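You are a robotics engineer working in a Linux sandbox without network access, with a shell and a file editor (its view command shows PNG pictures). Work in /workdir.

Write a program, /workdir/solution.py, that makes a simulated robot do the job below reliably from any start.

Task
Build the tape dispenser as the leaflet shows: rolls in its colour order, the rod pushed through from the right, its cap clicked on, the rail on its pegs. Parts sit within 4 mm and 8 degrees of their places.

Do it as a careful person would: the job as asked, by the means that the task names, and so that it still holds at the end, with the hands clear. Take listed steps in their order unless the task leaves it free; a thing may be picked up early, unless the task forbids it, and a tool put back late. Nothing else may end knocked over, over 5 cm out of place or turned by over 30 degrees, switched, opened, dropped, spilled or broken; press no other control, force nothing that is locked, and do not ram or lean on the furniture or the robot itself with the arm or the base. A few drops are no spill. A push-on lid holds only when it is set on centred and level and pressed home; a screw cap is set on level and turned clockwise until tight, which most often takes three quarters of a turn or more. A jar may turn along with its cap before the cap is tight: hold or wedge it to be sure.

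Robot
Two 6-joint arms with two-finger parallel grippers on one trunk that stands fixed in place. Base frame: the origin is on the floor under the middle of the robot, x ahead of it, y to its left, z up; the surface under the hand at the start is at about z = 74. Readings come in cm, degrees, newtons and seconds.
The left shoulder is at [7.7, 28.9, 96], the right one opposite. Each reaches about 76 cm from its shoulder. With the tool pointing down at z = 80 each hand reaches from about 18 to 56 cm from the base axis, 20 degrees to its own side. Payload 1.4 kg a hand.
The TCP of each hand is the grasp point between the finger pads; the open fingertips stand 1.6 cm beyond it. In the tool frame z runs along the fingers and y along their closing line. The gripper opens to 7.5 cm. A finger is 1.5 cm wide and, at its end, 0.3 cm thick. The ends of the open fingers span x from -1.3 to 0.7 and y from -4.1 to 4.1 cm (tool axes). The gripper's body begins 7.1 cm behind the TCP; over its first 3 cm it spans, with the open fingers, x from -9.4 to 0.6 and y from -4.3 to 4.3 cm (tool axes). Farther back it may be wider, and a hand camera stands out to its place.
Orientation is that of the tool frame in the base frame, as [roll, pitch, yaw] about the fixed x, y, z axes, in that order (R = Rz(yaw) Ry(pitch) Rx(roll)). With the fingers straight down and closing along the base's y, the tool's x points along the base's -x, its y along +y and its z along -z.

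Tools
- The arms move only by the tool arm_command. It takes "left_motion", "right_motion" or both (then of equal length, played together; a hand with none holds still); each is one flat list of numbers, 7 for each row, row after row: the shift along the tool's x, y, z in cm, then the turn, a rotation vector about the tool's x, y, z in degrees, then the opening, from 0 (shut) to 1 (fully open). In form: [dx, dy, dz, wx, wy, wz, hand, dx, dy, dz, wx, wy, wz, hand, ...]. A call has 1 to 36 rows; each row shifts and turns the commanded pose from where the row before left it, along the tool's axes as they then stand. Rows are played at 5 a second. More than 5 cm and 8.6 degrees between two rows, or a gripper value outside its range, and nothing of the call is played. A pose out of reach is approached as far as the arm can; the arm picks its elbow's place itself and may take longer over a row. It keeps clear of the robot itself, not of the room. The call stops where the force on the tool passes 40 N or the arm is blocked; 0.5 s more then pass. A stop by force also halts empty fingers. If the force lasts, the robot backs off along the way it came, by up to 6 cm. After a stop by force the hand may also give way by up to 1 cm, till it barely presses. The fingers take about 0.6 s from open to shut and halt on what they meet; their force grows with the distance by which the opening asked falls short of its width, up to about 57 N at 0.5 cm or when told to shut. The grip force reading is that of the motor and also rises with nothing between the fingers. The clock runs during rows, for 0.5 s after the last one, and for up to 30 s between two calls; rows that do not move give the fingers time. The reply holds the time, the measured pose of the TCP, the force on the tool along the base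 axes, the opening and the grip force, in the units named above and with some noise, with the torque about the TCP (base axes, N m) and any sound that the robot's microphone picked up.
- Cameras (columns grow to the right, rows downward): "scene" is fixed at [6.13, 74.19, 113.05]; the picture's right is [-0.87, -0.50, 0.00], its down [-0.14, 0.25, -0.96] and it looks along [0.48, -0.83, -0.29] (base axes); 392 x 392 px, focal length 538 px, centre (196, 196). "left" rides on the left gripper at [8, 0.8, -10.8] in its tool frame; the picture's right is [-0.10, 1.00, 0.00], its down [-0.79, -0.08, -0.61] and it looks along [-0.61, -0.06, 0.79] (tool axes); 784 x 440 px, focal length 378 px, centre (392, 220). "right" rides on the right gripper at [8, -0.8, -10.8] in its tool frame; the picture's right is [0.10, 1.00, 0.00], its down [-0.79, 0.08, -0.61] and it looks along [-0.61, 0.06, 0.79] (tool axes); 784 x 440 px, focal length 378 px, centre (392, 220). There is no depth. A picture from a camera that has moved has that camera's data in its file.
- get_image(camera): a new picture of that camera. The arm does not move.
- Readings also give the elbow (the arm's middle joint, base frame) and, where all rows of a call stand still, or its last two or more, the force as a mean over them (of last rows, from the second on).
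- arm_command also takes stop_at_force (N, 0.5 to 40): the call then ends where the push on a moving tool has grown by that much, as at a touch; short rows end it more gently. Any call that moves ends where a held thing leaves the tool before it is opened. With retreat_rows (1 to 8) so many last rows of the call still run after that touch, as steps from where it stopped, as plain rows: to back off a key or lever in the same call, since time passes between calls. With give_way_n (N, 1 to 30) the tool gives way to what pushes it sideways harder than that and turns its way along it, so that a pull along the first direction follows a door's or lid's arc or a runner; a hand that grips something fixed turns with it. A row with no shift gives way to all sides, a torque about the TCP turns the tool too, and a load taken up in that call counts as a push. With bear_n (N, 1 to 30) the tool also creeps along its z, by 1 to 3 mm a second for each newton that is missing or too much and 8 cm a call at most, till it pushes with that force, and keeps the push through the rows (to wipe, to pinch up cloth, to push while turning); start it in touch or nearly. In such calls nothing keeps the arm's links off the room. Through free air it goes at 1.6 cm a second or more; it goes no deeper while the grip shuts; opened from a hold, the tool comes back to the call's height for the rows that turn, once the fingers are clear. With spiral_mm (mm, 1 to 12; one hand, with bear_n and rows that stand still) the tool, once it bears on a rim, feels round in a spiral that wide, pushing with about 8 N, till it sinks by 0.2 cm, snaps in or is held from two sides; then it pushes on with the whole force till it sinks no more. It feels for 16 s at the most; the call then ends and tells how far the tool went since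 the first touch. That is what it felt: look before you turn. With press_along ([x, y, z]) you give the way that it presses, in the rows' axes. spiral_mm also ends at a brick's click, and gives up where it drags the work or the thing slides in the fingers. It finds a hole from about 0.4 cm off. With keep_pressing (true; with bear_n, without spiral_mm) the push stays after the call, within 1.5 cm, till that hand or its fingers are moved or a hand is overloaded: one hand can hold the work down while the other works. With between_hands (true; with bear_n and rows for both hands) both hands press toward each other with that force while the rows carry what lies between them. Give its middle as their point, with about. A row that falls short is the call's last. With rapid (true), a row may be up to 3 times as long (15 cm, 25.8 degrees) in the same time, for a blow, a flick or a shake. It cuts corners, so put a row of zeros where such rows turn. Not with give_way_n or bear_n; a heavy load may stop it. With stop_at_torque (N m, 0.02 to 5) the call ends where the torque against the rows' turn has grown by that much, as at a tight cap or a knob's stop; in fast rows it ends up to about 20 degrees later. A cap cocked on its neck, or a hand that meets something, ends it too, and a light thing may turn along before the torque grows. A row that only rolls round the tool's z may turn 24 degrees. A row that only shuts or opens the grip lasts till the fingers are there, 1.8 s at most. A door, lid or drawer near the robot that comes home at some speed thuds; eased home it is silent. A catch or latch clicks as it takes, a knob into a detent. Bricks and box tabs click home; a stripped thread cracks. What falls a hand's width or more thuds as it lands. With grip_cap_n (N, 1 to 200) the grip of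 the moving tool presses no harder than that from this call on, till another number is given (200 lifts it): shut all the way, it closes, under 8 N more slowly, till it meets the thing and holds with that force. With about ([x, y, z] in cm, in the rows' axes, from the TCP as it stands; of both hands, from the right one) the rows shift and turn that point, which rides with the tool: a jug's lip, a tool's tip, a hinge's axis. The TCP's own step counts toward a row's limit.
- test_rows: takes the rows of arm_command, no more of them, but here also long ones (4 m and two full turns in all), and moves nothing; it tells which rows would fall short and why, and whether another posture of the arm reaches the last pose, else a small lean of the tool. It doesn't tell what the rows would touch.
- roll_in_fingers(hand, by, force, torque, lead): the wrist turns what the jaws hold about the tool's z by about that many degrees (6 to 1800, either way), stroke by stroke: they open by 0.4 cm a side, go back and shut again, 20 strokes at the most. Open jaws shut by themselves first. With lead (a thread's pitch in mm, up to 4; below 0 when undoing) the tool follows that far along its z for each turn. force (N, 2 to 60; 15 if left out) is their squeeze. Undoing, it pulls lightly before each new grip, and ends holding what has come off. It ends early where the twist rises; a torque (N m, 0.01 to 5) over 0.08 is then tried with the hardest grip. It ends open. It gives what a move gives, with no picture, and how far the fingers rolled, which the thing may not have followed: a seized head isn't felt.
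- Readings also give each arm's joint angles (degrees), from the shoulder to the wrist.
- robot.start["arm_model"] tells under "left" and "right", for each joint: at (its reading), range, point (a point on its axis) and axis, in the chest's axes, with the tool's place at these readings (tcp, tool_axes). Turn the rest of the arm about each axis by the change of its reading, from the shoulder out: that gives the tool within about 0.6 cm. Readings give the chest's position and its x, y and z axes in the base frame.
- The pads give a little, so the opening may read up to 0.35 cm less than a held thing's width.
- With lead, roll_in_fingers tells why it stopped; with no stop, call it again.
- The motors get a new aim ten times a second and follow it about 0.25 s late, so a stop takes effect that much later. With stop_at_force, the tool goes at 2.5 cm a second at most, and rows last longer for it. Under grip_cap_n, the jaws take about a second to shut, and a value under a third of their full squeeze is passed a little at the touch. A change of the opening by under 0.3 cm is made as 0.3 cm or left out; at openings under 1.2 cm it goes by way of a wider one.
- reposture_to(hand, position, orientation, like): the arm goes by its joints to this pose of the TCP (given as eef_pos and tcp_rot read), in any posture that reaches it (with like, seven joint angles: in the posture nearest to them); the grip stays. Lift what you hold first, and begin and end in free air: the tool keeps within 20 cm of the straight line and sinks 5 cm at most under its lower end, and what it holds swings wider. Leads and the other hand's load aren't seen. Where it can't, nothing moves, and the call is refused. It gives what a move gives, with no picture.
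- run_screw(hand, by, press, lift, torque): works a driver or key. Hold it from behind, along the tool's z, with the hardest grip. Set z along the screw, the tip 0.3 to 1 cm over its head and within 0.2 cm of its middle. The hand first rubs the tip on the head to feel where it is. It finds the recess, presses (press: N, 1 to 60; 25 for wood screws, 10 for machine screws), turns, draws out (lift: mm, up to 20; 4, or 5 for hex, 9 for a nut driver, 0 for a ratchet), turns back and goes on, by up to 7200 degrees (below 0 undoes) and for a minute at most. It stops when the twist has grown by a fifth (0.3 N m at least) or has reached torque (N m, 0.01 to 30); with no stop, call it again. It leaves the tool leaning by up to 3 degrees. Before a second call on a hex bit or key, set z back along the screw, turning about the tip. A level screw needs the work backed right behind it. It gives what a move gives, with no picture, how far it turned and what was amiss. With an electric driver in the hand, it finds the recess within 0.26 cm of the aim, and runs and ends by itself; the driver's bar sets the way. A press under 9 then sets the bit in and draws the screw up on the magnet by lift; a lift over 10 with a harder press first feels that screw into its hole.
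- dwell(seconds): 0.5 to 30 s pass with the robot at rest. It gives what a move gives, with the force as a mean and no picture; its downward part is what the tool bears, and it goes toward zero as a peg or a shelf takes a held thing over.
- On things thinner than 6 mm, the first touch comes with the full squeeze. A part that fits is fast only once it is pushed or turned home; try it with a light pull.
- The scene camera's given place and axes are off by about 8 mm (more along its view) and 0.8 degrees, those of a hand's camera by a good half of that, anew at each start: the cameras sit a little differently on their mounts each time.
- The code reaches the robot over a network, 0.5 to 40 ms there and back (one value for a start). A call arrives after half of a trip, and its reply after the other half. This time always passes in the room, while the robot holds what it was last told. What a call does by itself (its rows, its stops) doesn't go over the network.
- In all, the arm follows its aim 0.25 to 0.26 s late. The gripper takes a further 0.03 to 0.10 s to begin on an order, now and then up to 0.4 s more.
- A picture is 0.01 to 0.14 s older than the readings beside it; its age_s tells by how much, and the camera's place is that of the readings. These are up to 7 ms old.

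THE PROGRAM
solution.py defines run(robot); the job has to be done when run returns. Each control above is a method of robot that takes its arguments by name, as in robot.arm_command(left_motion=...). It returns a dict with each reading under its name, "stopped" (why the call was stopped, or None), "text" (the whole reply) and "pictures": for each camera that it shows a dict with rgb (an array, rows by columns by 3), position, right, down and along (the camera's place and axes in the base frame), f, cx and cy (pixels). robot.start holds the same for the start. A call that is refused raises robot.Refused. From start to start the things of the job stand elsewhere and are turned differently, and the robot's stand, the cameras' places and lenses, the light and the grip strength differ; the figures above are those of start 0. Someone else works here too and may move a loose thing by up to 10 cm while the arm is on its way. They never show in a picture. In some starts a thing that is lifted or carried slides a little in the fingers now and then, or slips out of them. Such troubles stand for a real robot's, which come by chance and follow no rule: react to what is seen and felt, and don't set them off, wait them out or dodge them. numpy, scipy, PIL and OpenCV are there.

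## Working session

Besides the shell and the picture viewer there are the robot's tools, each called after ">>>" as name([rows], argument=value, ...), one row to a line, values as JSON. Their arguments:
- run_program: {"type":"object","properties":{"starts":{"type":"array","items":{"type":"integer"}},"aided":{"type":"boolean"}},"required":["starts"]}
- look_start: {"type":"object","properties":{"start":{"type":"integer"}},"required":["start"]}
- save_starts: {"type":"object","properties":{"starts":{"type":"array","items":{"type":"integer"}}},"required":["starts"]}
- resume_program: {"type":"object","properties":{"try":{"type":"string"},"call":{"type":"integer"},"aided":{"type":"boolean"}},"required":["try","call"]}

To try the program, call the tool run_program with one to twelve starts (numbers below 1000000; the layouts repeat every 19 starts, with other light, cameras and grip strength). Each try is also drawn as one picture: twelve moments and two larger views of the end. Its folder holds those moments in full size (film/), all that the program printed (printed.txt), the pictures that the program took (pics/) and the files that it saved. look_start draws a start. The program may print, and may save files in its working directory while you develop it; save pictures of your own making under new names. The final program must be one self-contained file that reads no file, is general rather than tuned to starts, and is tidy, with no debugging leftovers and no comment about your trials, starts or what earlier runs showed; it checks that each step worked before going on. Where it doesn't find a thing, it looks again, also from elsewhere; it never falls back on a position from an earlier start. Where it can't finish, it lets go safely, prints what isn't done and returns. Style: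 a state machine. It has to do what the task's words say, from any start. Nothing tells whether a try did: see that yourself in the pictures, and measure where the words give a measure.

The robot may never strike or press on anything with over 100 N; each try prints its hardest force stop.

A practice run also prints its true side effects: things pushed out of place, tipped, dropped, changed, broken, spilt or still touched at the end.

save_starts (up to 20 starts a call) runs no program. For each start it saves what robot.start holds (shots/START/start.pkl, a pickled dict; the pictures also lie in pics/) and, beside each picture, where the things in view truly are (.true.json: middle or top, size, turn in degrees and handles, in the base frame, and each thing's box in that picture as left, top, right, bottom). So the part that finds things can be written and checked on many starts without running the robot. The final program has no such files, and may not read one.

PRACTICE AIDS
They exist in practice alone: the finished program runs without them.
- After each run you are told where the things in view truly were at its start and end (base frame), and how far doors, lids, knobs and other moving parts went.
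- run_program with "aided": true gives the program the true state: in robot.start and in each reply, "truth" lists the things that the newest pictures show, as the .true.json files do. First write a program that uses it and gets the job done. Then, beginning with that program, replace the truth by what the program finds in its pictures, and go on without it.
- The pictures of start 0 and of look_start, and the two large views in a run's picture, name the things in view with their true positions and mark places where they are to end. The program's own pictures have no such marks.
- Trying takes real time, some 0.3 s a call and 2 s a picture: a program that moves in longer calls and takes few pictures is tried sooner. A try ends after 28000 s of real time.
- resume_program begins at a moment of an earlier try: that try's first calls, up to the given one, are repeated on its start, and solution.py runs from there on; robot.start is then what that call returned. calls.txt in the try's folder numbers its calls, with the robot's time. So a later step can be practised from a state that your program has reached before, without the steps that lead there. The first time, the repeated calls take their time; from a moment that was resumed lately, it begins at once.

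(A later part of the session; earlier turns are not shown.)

```bash
cd /workdir && cat src/j_job.py
```

```text
# ---------------------------------------------------------------- the job

# Stations of the left hand, mirrored for the right: distance from the robot, place along the board, yaw and pitch.
SURVEY = ((26, 26, 0, -5), (32, 42, -90, -5), (33, 18, -90, 0), (25, 8, -15, 0))
SEARCH = ((22, 14, -40, -20), (36, 8, 0, -10), (36, 24, -30, -10), (24, 36, 20, -15))


class Job(Hands):
    """One method for each state."""

    def __init__(self, robot):
        super().__init__(robot)
        self.robot, self.start, self.order = robot, robot.start, None
        self.based = self.clicked = self.checked = False

    def get_bearings(self):
        """Ties both hand cameras to the board."""
        for arm in self.arms:
            arm.find_mount(View(self.start["pictures"][arm.hand]))
        self.lookouts = []
        for arm in self.arms:
            for x, y, yaw, pitch in ((26, 26, 0, -5), (27, 34, 0, -5), (27, 18, 10, 0), (32, 38, 0, 0), (30, 42, -20, 0)):
                pose = shift(x, y * arm.side, 99) @ tool_axes(yaw * arm.side, pitch)
                arm.swing(arm.kin.inverse(pose), opening=0 if arm.mount is not None else OPEN)
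                view = self.look(arm)
                if view.fixed:
                    self.lookouts.append(view)
                    break
            else:
                raise Trouble("the %s camera does not find the board" % arm.hand)
        return "survey"

    def survey(self):
        """Looks over the whole board with the free hands and finds every part; at first it also reads the leaflet."""
        views, self.lookouts = self.lookouts, []
        for arm in self.arms:
            self.park(arm)
        for stations in (SURVEY[bool(views):], SEARCH):
            for arm in self.arms:
                for x, y, yaw, pitch in stations:
                    pose = shift(self.spot(x, 0)[0, 3], y * arm.side, 20 + 4 * bool(arm.load)) @ tool_axes(yaw * arm.side, pitch)
                    self.travel(arm, self.nearest(arm, pose), None if arm.load else 0)
                    views += [view for view in [self.look(arm)] if view.fixed]
                self.park(arm)
            self.find_parts(views)
            readings = collections.Counter(order for view in views * (not self.order) for order in leaflet_orders(view))
            note(readings)  #dev
            if not self.lost() and (self.order or readings):
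                break
        else:
            raise Trouble("the %s is not to be seen" % ([part.name for part in self.lost()] + ["leaflet"])[0])
        if not self.order:
            self.order = readings.most_common(1)[0][0]
            for part in self.parts:
                if part.rack:
                    x, y, z = part.rack
                    self.racks.append((Solid(box((-x, x), (-y, y), (0, z))), flat(*part.pose[:2, 3], yaw_of(part.pose))))

    def find_parts(self, views):
        for part in self.parts:
            if part.pose is not None and part.seat is None and all(arm.load is not part for arm in self.arms):
                try:
                    self.relocate(part, views)
                except Trouble:
                    part.pose = None
                    self.set_base(self.base.pose)
        self.search(views)

    def site_cost(self, pose):
        """How ill a place suits the work on the base."""
        x, y, _ = apply(inverse(self.left.cal.robot), pose[:3, 3])
        block = BASE.at(pose)[:1]
        room = clearance(block, self.bodies([self.base, self.rail]), 2.5)
        blocked = clearance(block, RAIL.at(self.rail.pose)) < 2.5
        return ((x - 32) / 4) ** 2 + ((y - 1) / 3) ** 2 + (yaw_of(pose) / 4) ** 2 + (2.5 - room) ** 3 + 1.5 * blocked

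    def place_base(self):
        """Brings the base square before the robot with its pegs in front; tells whether it is there."""
        sites = [self.spot(x, y) for x in range(28, 40) for y in range(-4, 8)]
        costs = [self.site_cost(site) for site in sites]
        site = sites[np.argmin(costs)]
        good = self.site_cost(self.base.pose) < min(costs) + 1.2
        block = BASE.at(self.base.pose if good else site)[:1]
        note("site", site[:3, 3], min(costs), self.site_cost(self.base.pose))  #dev
        if clearance(block, RAIL.at(self.rail.pose)) < (1.8 if good else 2.5):
            spots = self.free_spots(self.rail, range(22, 46, 2), range(-30, 40, 4), (0, 180), 3.5)
            goals = [(0.03 * sum(apart(pose, self.rail.pose) * np.array([1, 0.1])) + 0.1 * max(pose[0, 3] - site[0, 3], 0), pose)
                     for pose in spots if clearance(block, RAIL.at(pose), 4) >= 3.5]
            self.convey(self.rail, self.rail_grasps(), sorted(goals, key=lambda goal: goal[0])[:30], 30)
        elif not good:
            self.convey(self.base, self.base_grasps(), [(0, site)], 200)
        else:
            self.based = True

    def base_grasps(self):
        across = [Grasp(abs(y) / 3 + pitch / 60, arm, pinch((AXIS_X, y, DECK + 0.45), 0, yaw, pitch), 4.94, 6.6)
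                  for arm in self.arms for y in CRADLES[1:4] for yaw in (90, -90) for pitch in (0, 20, 35)]
        along = [Grasp(1.5 + pitch / 60, arm, pinch((-0.4, 0, DECK + 0.45), 0, yaw, pitch), 2.5, 3.0)
                 for arm in self.arms for yaw in (0, 180) for pitch in (0, 20, 35)]
        return across + along

    def rail_grasps(self):
        return [Grasp(abs(pitch - 10) / 60, arm, pinch((0, 0, 0.0), 0, yaw, pitch), 1.4, 3.2)
                for arm in self.arms for yaw in (90, -90) for pitch in (-10, 10, 30)]

    def set_divider(self):
        slot = min(y for y in SLOTS if not any(d.seat is not None and abs(d.seat[1, 3] - y) < 1 for d in self.dividers))
        part = min((d for d in self.dividers if d.seat is None), key=lambda d: d.pose[1, 3])
        seat = shift(AXIS_X, slot, AXIS_Z)
        over = shift(z=3.1) @ seat
        grasps = [Grasp(abs(pitch - 20) / 30, self.left, pinch((0, 0, 0.5), 0, -90, pitch), 5.6, 7.0) for pitch in (5, 20)]
        grasp = self.choose(part, grasps, [self.base.pose @ seat])
        arm = grasp.arm
        self.take(part, grasp, 30, 2.5)
        self.travel(arm, arm.joints(self.base.pose @ shift(z=0.5) @ over @ grasp.tool))
        self.poise(arm, lambda: self.base.pose @ over, box((-2.8, 2.8), (0,), (-3.7, 0)), (0.1, 0.08, 0.3))
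        self.guide(arm, [shift(z=-0.15) @ seat], 2.5)
        self.let_go(arm, 5)
        self.check_seat(part, seat, [self.look(arm)], LEAN, HINGE)

    def set_roll(self):
        part, y = next((roll, y) for colour, y in zip(self.order[::-1], CRADLES[::-1]) for roll in self.rolls
                       if roll.name.startswith(colour) and roll.seat is None)

        def cornered(aside, height, tilt):
            return shift(AXIS_X, y + aside, TOP + height) @ spin(X, tilt) @ shift(0, 1.25, 2.2)

        over, low = cornered(-0.45, 0.7, 20), cornered(-1.25, -3.3, 0)
        grasps = [Grasp(abs(pitch - 8) / 30, self.right, pinch((0, 0, 1.35), 0, 0, pitch), 2.5, 4.2) for pitch in (-5, 8, 20, 35)]
        grasp = self.choose(part, grasps, [self.base.pose @ over, self.base.pose @ low])
        arm = grasp.arm
        self.take(part, grasp, 15, 2.5)
        self.travel(arm, arm.joints(self.base.pose @ shift(z=0.7) @ over @ grasp.tool))
        for push in (2.1, 2.4, 2.7):
            self.poise(arm, lambda: self.base.pose @ over, np.array([(0, -1.25, -2.2)]), (0.25, 0.15, 0.25))
            if self.guide(arm, [cornered(-0.45, -0.55, 20), cornered(0.2 - push, -0.55, 20), cornered(-push, -0.55, 0),
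                                cornered(-push, -1.3, 0)], 2.5)[2] < 0.6 and self.guide(arm, [cornered(-1.25, -2, 0), low], 2.5)[2] < 0.6:
                break
            arm.line(shift(z=TOP + 3.5 - (arm.pose @ arm.hold)[2, 3]) @ arm.pose)
        else:
            raise Trouble("the %s does not go between its dividers" % part.name)
        self.let_go(arm, 3)
        self.check_seat(part, shift(AXIS_X, y, ROLL_Z), [self.look(arm)], (0.2, 0.25, 0.3, 2, 0, 2))

    def thread_rod(self):
        before = shift(y=-20.6) @ ROD_SEAT
        grasps = [Grasp(abs(pitch - 20) / 20, self.right, pinch((0, -9.8, -0.5), 0, 90, pitch), 2.4, 4.2) for pitch in (0, 10, 20)]
        grasp = self.choose(self.rod, grasps, [self.base.pose @ before, self.base.pose @ ROD_SEAT])
        arm = grasp.arm
        self.take(self.rod, grasp, 200, 3)
        self.travel(arm, arm.joints(self.base.pose @ shift(0, -1, 1.2) @ before @ grasp.tool))
        self.travel(self.left, self.nearest(self.left, self.base.pose @ shift(-4, 11, 13) @ tool_axes(-50, 0)), OPEN)
        self.poise(arm, lambda: self.base.pose @ before, np.array([(0, 10.7, 0), (0, -9.7, 0)]), np.array([(0.12, 0.4, 0.12), (0.3, 0.4, 0.3)]), 1.5 * Y, self.left)
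        return "push_rod"

    def brace(self):
        """Sets the shut left fingers against the left end of the base."""
        arm = self.left
        tools = [shift(AXIS_X, 10.3, 1.6) @ tool_axes(0, pitch, roll) @ shift(z=-1.6) for roll in (-45, -35) for pitch in (15, 0)]
        postures = [(arm.joints(self.base.pose @ shift(y=1.5) @ tool), tool) for tool in tools]
        tool = min([(arm.strain(q) - self.room(arm, q, 0, enough=0.8), i, tool) for i, (q, tool) in enumerate(postures) if q is not None]
                   or [(0, 0, tools[0])])[2]
        if apart(arm.pose, self.base.pose @ shift(y=2) @ tool)[0] > 1.5:
            arm.grip(0)
            self.travel(arm, self.nearest(arm, self.base.pose @ shift(0, 3, 6) @ tool))
            self.track_base([self.look(arm)])
            arm.line(self.base.pose @ shift(y=2) @ tool)
        arm.line(self.base.pose @ shift(y=-0.25) @ tool, 2, free=False)
        note("braced", difference(self.base.pose @ tool, arm.pose) * [1, 1, 1, 57, 57, 57])  #dev
        return Push(arm, arm.pose, (0, 0, 1.6), -self.base.pose[:3, 1])

    def bear(self, arm, seat):
        """A push along the rod by the hand that holds its head or its cap."""
        middle = apply(arm.hold, (0, -9.7 if arm.load is self.rod else 0, 0))
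        return Push(arm, self.base.pose @ seat @ inverse(arm.hold), middle, -arm.side * self.base.pose[:3, 1])

    def headroom(self, arm, seat):
        """How far short of its seat the load must stop for the fingers to stay off the outer dividers."""
        outer = [body for y in SLOTS[[0, -1]] for body in DIVIDER.at(shift(AXIS_X, y, AXIS_Z))]
        return next(short for short in np.arange(0, 8, 0.1) if short > 7.8 or clearance(
            finger_solids(shift(y=arm.side * short) @ seat @ inverse(arm.hold), arm.width), outer, 0.1) >= 0.1)

    def drive_rod(self, depth):
        """Pushes the rod along its line to so far beyond its seat, against the braced base."""
        arm, brace = self.right, self.brace()
        Press(self.bear(arm, shift(z=-0.05) @ ROD_SEAT @ shift(y=-9.7) @ spin(X, -0.3) @ shift(y=9.7)), brace).close(depth, 1.0, 20)
        self.left.line(shift(*-2 * brace.way) @ self.left.pose)
        self.track_base([self.look(self.left), self.look(arm, free=False)])
        self.rod.seat, self.rod.place, self.rod.spread = shift(), ROD_SEAT, THREADED
        self.check_grip(arm)
        tru(self, "relaxed")  #dev
        note("rod at", difference(ROD_SEAT, self.rod.seat) * [1, 1, 1, 57, 57, 57])  #dev

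    def push_rod(self):
        self.drive_rod(-self.headroom(self.right, ROD_SEAT) - 0.3)

    def hold_end(self, part):
        """Takes the built-in rod by its head, or its cap, with the hand leaning away from the dividers."""
        arm, y = (self.right, -10.0) if part is self.rod else (self.left, 0.3)
        if arm.load is part and self.headroom(arm, part.place) < 0.45:
            return
        if arm.load:
            self.let_go(arm, 3)
        self.seize(part, Grasp(0, arm, pinch((0, y, -0.4), 0, -90 * arm.side, 45), 2.4, 4.0), 40)

    def home_rod(self):
        self.hold_end(self.rod)
        self.drive_rod(0)
        if self.rod.seat[1, 3] < ROD_SEAT[1, 3] - 0.4:
            raise Trouble("the rod does not go home")

    def rod_end(self):
        """The pose of the cap when it is home on the rod, as the rod lies in the last hole."""
        x, _, z = max((part.seat[:3, 3] for part in self.dividers), key=lambda centre: centre[1])
        return shift(x, self.rod.seat[1, 3] + CAP_SEAT[1, 3] - ROD_SEAT[1, 3], z)

    def set_cap(self):
        self.hold_end(self.rod)
        grasps = [Grasp((32 - pitch) / 20, self.left, pinch((0, 0.35, pitch / 100 - 0.44), 0, -90, pitch), 2.4, 4.0)
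                  for pitch in (10, 20, 26, 32)]
        grasp = self.choose(self.cap, grasps, [self.base.pose @ CAP_SEAT])
        arm, before = grasp.arm, shift(y=2.4)
        self.take(self.cap, grasp, 50, 3)
        self.travel(arm, arm.joints(self.base.pose @ shift(0, 2.5, 0.5) @ before @ self.rod_end() @ grasp.tool))
        self.poise(arm, lambda: self.base.pose @ before @ self.rod_end(), np.array([(0, -1.1, 0)]), (0.08, 0.3, 0.08), -1.5 * Y)
        tru(self, "poised")  #dev
        short = max(self.headroom(arm, CAP_SEAT) - 0.5 + CAP_SEAT[1, 3] - self.rod_end()[1, 3], 0.2)
        if self.press_cap(-short, 10) > 0.7:
            arm.line(self.base.pose @ before @ self.rod_end() @ inverse(arm.hold))
            raise Trouble("the cap does not slide onto the rod")
        self.cap.seat, self.cap.place, self.cap.spread = self.rod_end(), CAP_SEAT, (0.1, 0.5, 0.15, 4, 0, 2)
        self.check_grip(arm)

    def press_cap(self, depth, most):
        press = Press(self.bear(self.left, self.rod_end()), self.bear(self.right, self.rod.seat))
        short = press.close(depth, 1.4, most)
        self.clicked = press.snapped
        self.track_base([self.look(arm, free=False) for arm in self.arms])
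        for arm in self.arms:
            self.check_grip(arm)
        tru(self, "relaxed")  #dev
        return short

    def click_cap(self):
        self.hold_end(self.rod)
        self.hold_end(self.cap)
        self.press_cap(1.5, 32)
        if not self.clicked:
            raise Trouble("the cap does not click")

    def set_rail(self):
        for arm in self.arms:
            if arm.load in (self.rod, self.cap):
                self.let_go(arm, 4)
        tru(self, "free")  #dev
        grasps = [Grasp(pitch / 30, arm, pinch((0, -y * arm.side, 0.5), 0, -90 * arm.side, pitch), 1.4, 3.0)
                  for arm in self.arms for pitch, y in ((5, 0.5), (15, 1.25))]
        grasp = self.choose(self.rail, grasps, [self.base.pose @ RAIL_SEAT])
        arm, watcher, over = grasp.arm, self.other(grasp.arm), shift(z=1.9) @ RAIL_SEAT
        self.take(self.rail, grasp, 40, 2.5)
        self.travel(arm, arm.joints(self.base.pose @ shift(-1.5, 0, 1) @ over @ grasp.tool))
        self.watch(watcher, (PEG_X, PEG_Y * watcher.side, 4), -55 * watcher.side, 35, 25)
        self.poise(arm, lambda: self.base.pose @ over, box((0,), (-PEG_Y, PEG_Y), (-1.3,)), (0.08, 0.08, 0.25), watcher=watcher)
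        tru(self, "poised")  #dev
        self.guide(arm, [shift(z=0.2) @ RAIL_SEAT], 2)
        tru(self, "down")  #dev
        push = Push(arm, self.base.pose @ RAIL_SEAT @ inverse(arm.hold), arm.hold[:3, 3], -Z)
        if all(Press(push).close(0.5, 2, most) > 1.0 for most in (8, 18)):
            arm.line(self.base.pose @ over @ inverse(arm.hold))
            raise Trouble("the rail does not go onto its pegs")
        self.let_go(arm, 4, 2.0)
        self.check_seat(self.rail, RAIL_SEAT, [self.look(arm), self.look(watcher)], (0.15, 0.15, 0.5, 3, 2, 1))

    def inspect(self):
        """Measures the finished dispenser from both sides."""
        views = []
        for arm in self.arms:
            self.park(arm)
        for arm in self.arms:
            for y, yaw in ((3, -10), (7, -50)):
                self.watch(arm, (0, y * arm.side, 5), yaw * arm.side, 20, 24)
                views.append(self.look(arm))
            self.park(arm)
        self.track_base(views)
        for part in self.parts[1:]:
            fit = self.fit(part, part.pose, (0.15, 0.2, 0.15, 2, 1, 1), views)
            note("final", part.name, difference(self.base.pose @ part.place, fit.pose) * [1, 1, 1, 57, 57, 57], fit.support, fit.count)  #dev
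        tru(self, "final")  #dev
        self.checked = True

    def recover(self):
        """Frees the hands of what is lost or built in and lifts them clear."""
        for arm in self.arms:
            if arm.load and not self.holds(arm):
                if arm.load.seat is None:
                    arm.load.pose = None
                arm.load = None
                arm.grip(arm.grasp.opening)
            elif arm.load and arm.load.seat is not None:
                self.let_go(arm, 4)
            if self.height(arm, arm.q) < 10:
                arm.line(shift(z=10.5 - self.height(arm, arm.q)) @ arm.pose)
        return "survey"

    def next_state(self):
        if not self.based:
            return "place_base"
        for state, parts in (("set_divider", self.dividers), ("set_roll", self.rolls), ("thread_rod", [self.rod])):
            if any(part.seat is None for part in parts):
                return state
        if self.cap.seat is None:
            return "home_rod" if self.rod.seat[1, 3] < ROD_SEAT[1, 3] - 0.4 else "set_cap"
        if not self.clicked:
            return "click_cap"
        if self.rail.seat is None:
            return "set_rail"
        return None if self.checked else "inspect"

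    def run(self, state="get_bearings"):
        troubles = collections.Counter()
        while state:
            checkpoint(self, state)  #dev
            try:
                state = getattr(self, state)() or self.next_state()
            except (Trouble, self.robot.Refused) as trouble:
                note("TROUBLE", state, trouble)  #dev
                print("%s: %s" % (state, trouble))
                troubles[state] += 1
                if troubles[state] > 2:
                    return
                state = "recover" if state != "get_bearings" else state
```

```bash
cd /workdir && cat src/f_arm.py src/e_parts.py
```

```text
# ---------------------------------------------------------------- one arm

FRICTION = np.array([0.23, 0.65, 0.56, 0.35, 0.43, 0.45])   # degrees by which each joint trails its aim
STIFFNESS = np.array([80.0, 80, 80, 11, 10, 10])            # N m per radian
FLEX = 0.022                                                 # cm for each newton that the motors do not see
PLAY = 0.15
BOARD_GUESS = (36.0, 0.0, 74.8)


def tool_axes(yaw=0.0, pitch=0.0, roll=0.0):
    """Fingers down with the camera on the near side, then leaned forward, sideways and turned."""
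    return spin(Z, yaw) @ spin(X, roll) @ spin(Y, 180 - pitch)


def eased(count):
    return (1 - np.cos(np.pi * np.arange(1, count + 1) / count)) / 2


class Lag:
    """By how many degrees each joint trails its aim: a bias from loads, and friction against its motion."""

    SCATTER = np.array([0.05] * 3 + [0.0027] * 3)   # of the tool, from one stop to the next

    def __init__(self):
        self.bias, self.friction = np.zeros(6), FRICTION.copy()
        self.cov = np.diag(np.repeat([0.5, 0.12], 6)) ** 2

    def at(self, lead):
        return self.bias + self.friction * lead

    def lead(self, lag):
        return np.clip((lag - self.bias) / self.friction, -1, 1)

    def doubt(self, bias, friction=0.0):
        self.cov = self.cov + np.diag(np.repeat([bias, friction], 6)) ** 2

    def learn(self, lead, lag, jacobian):
        """Takes in the lag of the joints that were sliding when a move ended."""
        spread = np.linalg.pinv(jacobian) * self.SCATTER
        scatter, sliding = spread @ spread.T, np.abs(lead) == 1
        self.cov[:6, :6] += 0.2 * scatter
        H = np.c_[np.eye(6), np.diag(lead)][sliding]
        gain = self.cov @ H.T @ np.linalg.inv(H @ self.cov @ H.T + (scatter + 0.002 * np.eye(6))[sliding][:, sliding])
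        step = gain @ (lag - self.at(lead))[sliding]
        self.bias, self.friction = self.bias + step[:6], np.clip(self.friction + step[6:], 0.3 * FRICTION, 2.5 * FRICTION)
        self.cov = self.cov - gain @ H @ self.cov


def send(paths, **options):
    """Plays joint aims and openings on one arm or both; tells why the motion was cut short, if it was."""
    arms = list(paths)
    for first in range(0, len(paths[arms[0]]), 36):
        motions = {arm.hand + "_motion": arm.rows(paths[arm][first:first + 36]) for arm in arms}
        reply = arms[0].robot.arm_command(**motions, **options)
        for arm in arms:
            arm.read(reply)
        for arm in arms: TRACE.append(dict(hand=arm.hand, aims=np.array([p[0] for p in paths[arm][first:first + 36]]), q=arm.q, bias=np.c_[arm.lag.bias, arm.lag.friction], f=reply[arm.hand + "_wrist_force"], t=reply[arm.hand + "_ft_torque"], load=arm.load and arm.load.name, time=reply["time"], text=reply["text"], J=arm.kin.jacobian(arm.q)))  #dev
        if reply["stopped"] or "short" in reply["text"]:
            note("STOP", reply["stopped"], reply["text"][:200])  #dev
            for arm in arms:
                arm.resync()
            return reply["stopped"] or "fell short"
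    return None


class Arm:
    """A hand with its camera. Poses are the true ones, in the board's frame."""

    def __init__(self, robot, hand):
        self.robot, self.hand, self.side = robot, hand, 1 if hand == "left" else -1
        self.kin = Kinematics(robot.start, hand)
        self.cal = Calibration(self.kin, BOARD_GUESS)
        self.q, self.slack, self.mount, self.lag = None, np.zeros(6), None, Lag()
        self.load, self.hold, self.grasp = None, None, None
        self.read(robot.start)
        self.aim, self.opening = self.q, min(self.width, OPEN)

    def read(self, reply):
        roll, pitch, yaw = reply[self.hand + "_tcp_rot"]
        self.reading = shift(*reply[self.hand + "_eef_pos"]) @ spin(Z, yaw) @ spin(Y, pitch) @ spin(X, roll)
        rounded, q = np.array(reply[self.hand + "_joint angles"])[JOINTS], self.kin.inverse(self.reading)
        q = rounded if q is None or np.abs(q - rounded).max() > 3 else q
        if self.q is not None:
            self.slack = np.clip(self.slack + (q - self.q) / PLAY, -1, 1)
        self.q, self.reply = q, reply
        self.width, self.squeeze = reply[self.hand + "_gripper_width"], reply[self.hand + "_grip_force"]

    def resync(self):
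        self.aim = self.q + self.lag.at(0)
        self.lag.doubt(0.5)

    @property
    def pose(self):
        return self.cal.pose(self.q, self.slack)

    def joints(self, pose):
        """Motor angles for a pose, or None if it is not well within reach."""
        q = self.cal.joints(pose)
        if q is None or q[2] < 18 or (q < self.kin.limits[:, 0] + 3).any() or (q > self.kin.limits[:, 1] - 3).any():
            return None
        return q

    def strain(self, q):
        """How awkward a posture is: 0 when easy, about 1 near a limit."""
        room = np.minimum(q - self.kin.limits[:, 0], self.kin.limits[:, 1] - q)
        return (np.maximum(1 - room / 20, 0) ** 2).sum() + max((55 - q[2]) / 37, 0) ** 2

    def solids(self, q=None, width=None):
        """The hand and the forearm."""
        q = self.q if q is None else q
        tool, points, axes = self.kin.chain(q)
        along = unit(points[3] - points[2])
        forearm = inverse(tool) @ frame(np.array([along, axes[2], cross(along, axes[2])]).T, points[3])
        pose = self.cal.pose(q, self.slack)
        return hand_solids(pose, self.width if width is None else width) + [(FOREARM, pose @ forearm)]

    def rows(self, path):
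        numbers = []
        for aim, opening in path:
            step = inverse(self.kin.forward(self.aim)) @ self.kin.forward(aim)
            numbers += [*step[:3, 3], *np.degrees(rotvec(step[:3, :3])), min(max(opening / OPEN, 0), 1)]
            self.aim, self.opening = aim, opening
        return [float(n) for n in numbers]

    def play(self, aims, opening=None, **options):
        opening = self.opening if opening is None else opening
        return send({self: [(aim, opening) for aim in aims]}, **options)

    def led(self, path):
        """Aims that run ahead of a joint path by as much as each joint trails, and the joints' last directions."""
        lead, aims = self.lag.lead(self.aim - self.q), []
        for before, q in zip([self.q, *path], path):
            lead = np.clip(lead + (q - before) / 0.08, -1, 1)
            aims.append(q + self.lag.at(lead))
        return aims, lead

    def follow(self, path, opening=None, free=True, **options):
        """Moves along a joint path and comes to rest. A move in free air teaches the lag."""
        start, (aims, lead) = self.q, self.led(path)
        stopped = self.play(aims + aims[-1:], opening, **options)
        way = np.abs(self.q - start).max()
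        self.lag.doubt(min(0.01 + 0.015 * way, 0.4), min(0.005 + 0.003 * way, 0.06))
        if free and not stopped:
            driven = ((path[-1] - np.array([start, *path])) * lead).max(0) > 0.7
            self.lag.learn(lead * driven, self.aim - self.q, self.kin.jacobian(self.q))
        return stopped

    def swing(self, *goals, opening=None, speed=16.0):
        """Moves every joint evenly to its goal, from one posture to the next."""
        path = []
        for start, goal in zip((self.q, *goals), goals):
            poses = [self.kin.forward(start + s * (goal - start)) for s in np.linspace(0, 1, 7)]
            far, angle = 6 * np.max([apart(a, b) for a, b in zip(poses, poses[1:])], axis=0)
            path += [start + s * (goal - start) for s in eased(int(np.pi / 2 * max(far * 5 / speed, angle / 7)) + 2)]
        return self.follow(path, opening)

    def through(self, poses):
        """The joint path through poses, of which the first is about the present one."""
        path = [self.cal.joints(pose, self.slack) for pose in poses]
        if any(q is None for q in path):
            raise Trouble("a move is out of reach")
        return [q + (self.q - path[0]) * s for q, s in zip(path, np.linspace(1, 0, len(path)))][1:]

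    def line(self, goal, speed=4.0, opening=None, **options):
        return self.follow(self.through([self.pose, *between(self.pose, goal, speed)]), opening, **options)

    def reach(self, goal, tolerance):
        """Goes straight to a pose in free air, again if a load makes the hand fall short of it."""
        for _ in range(4):
            if apart(self.pose, goal)[0] > tolerance:
                self.line(goal)

    def arrive(self, goal, way=-1.5 * Z):
        """Comes to a pose along a way, with a run-up for every joint: only that makes the stop repeatable."""
        start, end = (self.cal.joints(pose) for pose in (shift(*-way) @ goal, goal))
        if start is None or end is None:
            raise Trouble("a move is out of reach")
        side = np.where(end - start > -0.2, 1, -1)
        run, end = side * np.maximum(np.abs(end - start), 1.0), self.cal.joints(goal, side)
        back = end - run - self.q
        path = [self.q + s * back for s in eased(int(np.abs(back).max() / 2) + 2)]
        return self.follow(path + [end - s * run for s in np.linspace(1, 0, 5)])

    def grip(self, opening, force=200):
        self.play([self.aim], opening, grip_cap_n=force)

    def picture(self):
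        view = View(self.robot.get_image(camera=self.hand)["pictures"][self.hand])
        if self.mount is None:
            self.find_mount(view)
        return view

    def find_mount(self, view):
        """Where the camera truly sits on the hand, from the outline of the open fingers."""
        view.pose = inverse(self.reading) @ view.given
        fit = Fit(finger_outline(self.width), np.eye(4), [0.45] * 3 + [0.4] * 3, [view])
        if fit.support > 0.8:
            self.mount = inverse(fit.pose) @ view.pose

    def look(self, free=True):
        """A picture with the camera's true pose. In free air it also teaches the calibration."""
        view, back = self.picture(), inverse(self.mount)
        view.stand(self.pose, self.mount, self.width)
        fix = grid_fix(view, view.pose)
        if fix is not None:
            fix = self.whole_cells(view, fix)
        if fix is not None:
            view.stand(fix @ back, self.mount, self.width)
            view.fixed = True
            if free:
                self.cal.learn(self.q, self.slack, view.tool)
            self.cal.pin(self.q, self.slack, view.tool)
        return view

    def whole_cells(self, view, fix):
        """Settles which grid cells are in view, by the calibration and by the board's rims."""
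        cells = [None, None]
        for _ in range(2 if self.cal.anchor is not None else 0):
            steps = [range(-2, 3) if cell is None else [cell] for cell in cells]
            options = [shift(GRID * i, GRID * j) @ fix for i, j in itertools.product(*steps)]
            misfit = self.cal.misfit(self.q, self.slack, [T @ inverse(self.mount) for T in options])
            best, second = np.sort([*misfit, np.inf])[:2]
            if best < 60 and second > 2 * best + 10:
                return options[misfit.argmin()]
            cells = edge_cells(view, fix)
        cells = edge_cells(view, fix)
        return None if None in cells else shift(GRID * cells[0], GRID * cells[1]) @ fix


class Push:
    """A hand that bears along a line through a point of its tool, with the give of its joints made up for."""

    def __init__(self, arm, origin, point, way):
        self.arm, self.origin, self.point, self.way = arm, origin, np.asarray(point, float), way
        self.force, self.trim = 0.0, np.zeros(6)

    @property
    def depth(self):
        """How far the hand has come beyond its origin."""
        return self.way @ (apply(self.arm.pose, self.point) - apply(self.origin, self.point)) - FLEX * self.force

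    def posture(self, depth):
        q = self.arm.cal.joints(shift(*(depth + FLEX * self.force) * self.way) @ self.origin, self.arm.slack)
        if q is None:
            raise Trouble("a push is out of reach")
        return q

    def give(self, q):
        """The degrees by which each joint gives under one newton."""
        way = self.way @ self.arm.cal.robot[:3, :3]
        lever = self.arm.kin.forward(q)[:3, :3] @ self.point
        return np.degrees(np.degrees(np.r_[way, cross(lever, way)] @ self.arm.kin.jacobian(q)) / 100 / STIFFNESS)

    def path(self, depth):
        """Rows toward a depth, which also take out what the hand is off its line."""
        arm, q = self.arm, self.posture(depth)
        self.trim = 0.8 * self.trim + 0.6 * (self.posture(self.depth) - arm.q)
        goal = q + arm.lag.at(0) + self.force * self.give(q) + self.trim
        return [(arm.aim + s * (goal - arm.aim), arm.opening) for s in (1 / 3, 2 / 3, 1)]


class Press:
    """One hand drives along its line while the other, if there is one, stands its ground against it."""

    def __init__(self, driver, anvil=None):
        self.driver, self.anvil, self.balance, self.snapped = driver, anvil, 0.0, False

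    @property
    def backed(self):
        return self.anvil.depth if self.anvil else 0.0

    def step(self, depth):
        paths = {self.driver.arm: self.driver.path(depth)}
        if self.anvil:
            self.anvil.force = self.driver.force + self.balance
            paths[self.anvil.arm] = self.anvil.path(0)
        stopped, leeway = send(paths), 4 + self.driver.force / 4
        self.balance = np.clip(self.balance - 1.6 * self.backed, -leeway, leeway)
        self.snapped |= any(sound in self.driver.arm.reply["text"] for sound in ("snap", "click"))
        note("  vice %.1f %.1f  %.2f %.2f" % (self.driver.force, self.balance, self.driver.depth, self.backed), *[(difference(shift(*p.depth * p.way) @ p.origin, p.arm.pose) * [1, 1, 1, 57, 57, 57])[[0, 2, 3, 5]] for p in (self.driver, self.anvil) if p], self.driver.arm.reply[self.driver.arm.hand + "_wrist_force"], "SNAP" * self.snapped)  #dev
        if stopped:
            self.driver.force = self.balance = 0.0
        return stopped

    def close(self, depth, rate, most):
        """Presses on to a depth, a snap or the most force, then eases off; tells how far it stayed short.

        The force grows by up to that rate in each step in which the hand falls behind.
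        """
        driver = self.driver
        for step in range(100):
            before = driver.depth
            if self.step(min(before + 0.8, depth + 0.3 - self.backed)):
                break
            if driver.depth + self.backed > depth or self.snapped or driver.force > most:
                break
            driver.force = max(driver.force + rate * max(1 - (driver.depth - before) / 0.6, -1.5), 0)
            if step % 9 == 8: tru(driver.arm, step)  #dev
        reached, short, force, balance = driver.depth, depth - driver.depth - self.backed, driver.force, self.balance
        note("pressed %d steps %.1f N short %.2f" % (step, force, short), self.snapped)  #dev
        tru(driver.arm, "end")  #dev
        for share in np.linspace(1, 0, int(force / 3) + 2)[1:]:
            driver.force, self.balance = share * force, share * balance
            if self.step(reached):
                break
        for push in filter(None, (driver, self.anvil)):
            push.arm.lag.doubt(0.5)
        return short


# ---------------------------------------------------------------- the hand and the parts

OPEN = 7.5
FINGER_BACK = [(0.57, 0.3, 1.45), (0.57, 0.36, 0.92), (0.57, 0.6, -0.18), (0.57, 0.73, -0.88), (0.57, 0.95, -1.58),
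               (0.57, 1.4, -2.58), (0.57, 1.8, -3.58), (0.57, 2.2, -4.58), (0.57, 2.42, -5.08)]
FINGER_BLADE = [(-0.68, 0.03, 1.5), (-1.08, 0.05, 1.12), (-1.53, 0.06, 0.59), (-2.18, 0.08, -0.03),
                (-2.73, 0.11, -0.73), (-3.38, 0.15, -1.38), (-4.08, 0.2, -2.23)]
FINGER = [[(x, y, z) for z, far, thick in levels for x, y in ((0.6, 0), (0.6, thick), (far, 0), (far, 0.3))]
          for levels in ([(1.6, -0.55, 0.3), (-1.2, -3.3, 0.8)], [(-1.2, -3.3, 0.8), (-5.2, -7.0, 2.5), (-7.1, -9.4, 2.6)])]
FINGER_SOLIDS = {side: [Solid(np.array(points) * [1, side, 1]) for points in FINGER] for side in (1, -1)}
PALM = Solid(box((-9.4, 0.65), (-5.6, 5.6), (-10.5, -6.5)))
WRIST = Solid(apply(shift(x=-4.4) @ spin(X, 90), drum(3.8, -22, -10, 8)))
FOREARM = Solid(box((-26, 4), (-4, 4), (-5, 5)))
CAMERA = Solid(np.vstack([box((7.0, 10.2), (-2, 2), (-13.4, -10)), box((-2,), (-1, 1), (-13.4, -11.5))]))


def finger_solids(tool, width):
    return [(solid, tool @ shift(y=side * width / 2)) for side in (1, -1) for solid in FINGER_SOLIDS[side]]


def hand_solids(tool, width):
    return finger_solids(tool, width) + [(PALM, tool), (WRIST, tool), (CAMERA, tool)]


def finger_outline(width):
    borders = []
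    for side in (1, -1):
        back, blade = (np.array(path) * [1, side, 1] + side * width / 2 * Y for path in (FINGER_BACK, FINGER_BLADE))
        borders += [(back[::-side], X), (blade[::side], -side * Y)]
    return Shape("dark", [PALM.points - 9 * Z], borders=borders, spacing=0.15)


def rectangle(x, y, z):
    return closed(np.array([(-x, -y, z), (x, -y, z), (x, y, z), (-x, y, z)], float))


def bores(radius, half, sides=(1, -1)):
    return [(closed(ring(radius, side * half)[::side]), side * Y) for side in sides]


# Every part's frame has y along the rod and z up, as the part sits in the finished dispenser.
DECK, PITCH, AXIS_X, AXIS_Z, PEG_X, PEG_Y = 2.6, 3.42, 1.2, 5.12, -3.6, 7.5
TOP, ROLL_Z = AXIS_Z + 3.7, 5.02
SLOTS = PITCH * (2.5 - np.arange(6))
CRADLES = PITCH * (2 - np.arange(5))
ROD_SEAT, CAP_SEAT, RAIL_SEAT = shift(AXIS_X, -0.3, AXIS_Z), shift(AXIS_X, 9.95, AXIS_Z), shift(PEG_X, 0, DECK + 1.3)
LEAN, HINGE = (0.12, 0.04, 0.1, 4, 0.5, 0.5), (0, 0, -3.1)   # how a divider can stand in its slot
THREADED = (0.1, 0.4, 0.15, 0.4, 0, 0.4)                     # how the rod and its cap can lie in the holes


def base_shape():
    wings = [[(AXIS_X + side * x, y + d, DECK + z) for x, z in ((0.9, 0), (2.25, 1.25), (2.47, 1.0), (1.5, 0))
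              for d in (-1.25, 1.25)] for y in CRADLES for side in (1, -1)]
    pegs = [box((PEG_X - 0.3, PEG_X + 0.3), (y - 0.3, y + 0.3), (DECK, 4.1)) for y in (PEG_Y, -PEG_Y)]
    borders = [(rectangle(4.8, 10.0, DECK - 0.02), Z), ([(-1.75, -8.7, DECK), (-1.75, 8.7, DECK)], Z)]
    borders += [([(AXIS_X - 0.8 * side, y + 0.35 * side, DECK), (AXIS_X + 0.8 * side, y + 0.35 * side, DECK)], Z)
                for y in SLOTS for side in (1, -1)]
    return Shape("white", [box((-4.8, 4.8), (-10, 10), (0, DECK))] + wings + pegs, borders=borders)


def divider_shape():
    corner = 1.4 * np.array([(np.cos(a), np.sin(a)) for a in np.radians(np.arange(0, 91, 18))]) + (1.4, 2.3)
    body = [(side * x, y, z) for x, z in [*corner, (2.8, -3.7)] for side in (1, -1) for y in (-0.25, 0.25)]
    return Shape("wood", [body], outlined=[0], borders=bores(0.6, 0.25), spacing=0.15)


def roll_shape(colour):
    return Shape(colour, [drum(2.2, -1.25, 1.25, 32)], outlined=[0], borders=bores(1.67, 1.25), spacing=0.2)


BASE, DIVIDER = base_shape(), divider_shape()
CAP = Shape("red", [np.vstack([drum(1.2, -1.1, 0.95), ring(1.05, 1.1)])], outlined=[0], borders=bores(0.5, 1.1, [-1, -1]), spacing=0.1)
RAIL = Shape("wood", [box((-0.7, 0.7), (-9, 9), (-1.3, 1.3)), box((-0.15, 0.15), (-8.8, 8.8), (1.3, 1.7))], outlined=[0])
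ROD = Shape(("red", "steel"), [np.vstack([ring(1.05, -10.7), drum(1.2, -10.55, -8.52)]),
                               np.vstack([drum(0.5, -8.52, 10.1), ring(0.25, 10.7)])],
            outlined=[0, 1], spacing=0.2)
ROLL_COLOURS = ("pink", "yellow", "green", "blue", "purple")

# The ways in which each part can rest: its pose over the mat, the turns to try, and the error of such a guess.
HALF_TURN, FULL_TURN = np.arange(0, 180, 5), np.arange(0, 360, 5)
BASE_RESTS = [(shift(), HALF_TURN, (0.7, 0.7, 0, 0, 0, 4))]
DIVIDER_RESTS = [(shift(z=3.7), (0,), (0.8, 0.4, 0.03, 0.5, 0, 2)),
                 (shift(z=3.7), HALF_TURN[::3], (0.5, 0.4, 0.03, 1, 0, 6)),
                 (shift(z=0.25) @ spin(X, 90), FULL_TURN[::3], (0.4, 0.03, 0.4, 1, 8, 1))]
ROLL_RESTS = [(shift(z=2.4), (0,), (0.8, 0.4, 0.08, 0, 0, 3)),
              (shift(z=2.3), HALF_TURN[::3], (0.5, 0.4, 0.1, 0, 0, 9)),
              (shift(z=1.25) @ spin(X, 90), (0,), (0.4, 0.05, 0.4, 1, 0, 1))]
CAP_RESTS = [(shift(z=1.3), FULL_TURN[:18:3], (0.4, 0.4, 0.1, 0, 0, 12)),
             (shift(z=1.1) @ spin(X, 90), (0,), (0.4, 0.03, 0.4, 0, 0, 0))]
ROD_RESTS = [(shift(z=1.4), FULL_TURN, (0.5, 0.7, 0.02, 0.1, 0, 3)),
             (shift(z=0.87) @ spin(X, -2.1), FULL_TURN, (0.5, 0.7, 0.1, 1, 0, 3))]
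RAIL_RESTS = [(shift(z=1.3), HALF_TURN, (0.5, 0.7, 0, 0, 0, 3)),
              (shift(z=0.7) @ spin(Y, 90), FULL_TURN, (0, 0.7, 0.5, 3, 0, 0))]


class Part:
    """A part and what is known of it: its pose on the board and, once built in, its seat on the base.

    Twins are the turns that leave it the same; guises those that leave its outline the same.
    """

    def __init__(self, name, shape, rests, twins=(), guises=(), rack=None):
        self.name, self.shape, self.rests, self.rack = name, shape, rests, rack
        self.twins, self.guises = [shift(), *twins], [shift(), *guises]
        self.pose, self.spread, self.seat, self.place, self.round = None, None, None, None, False
```

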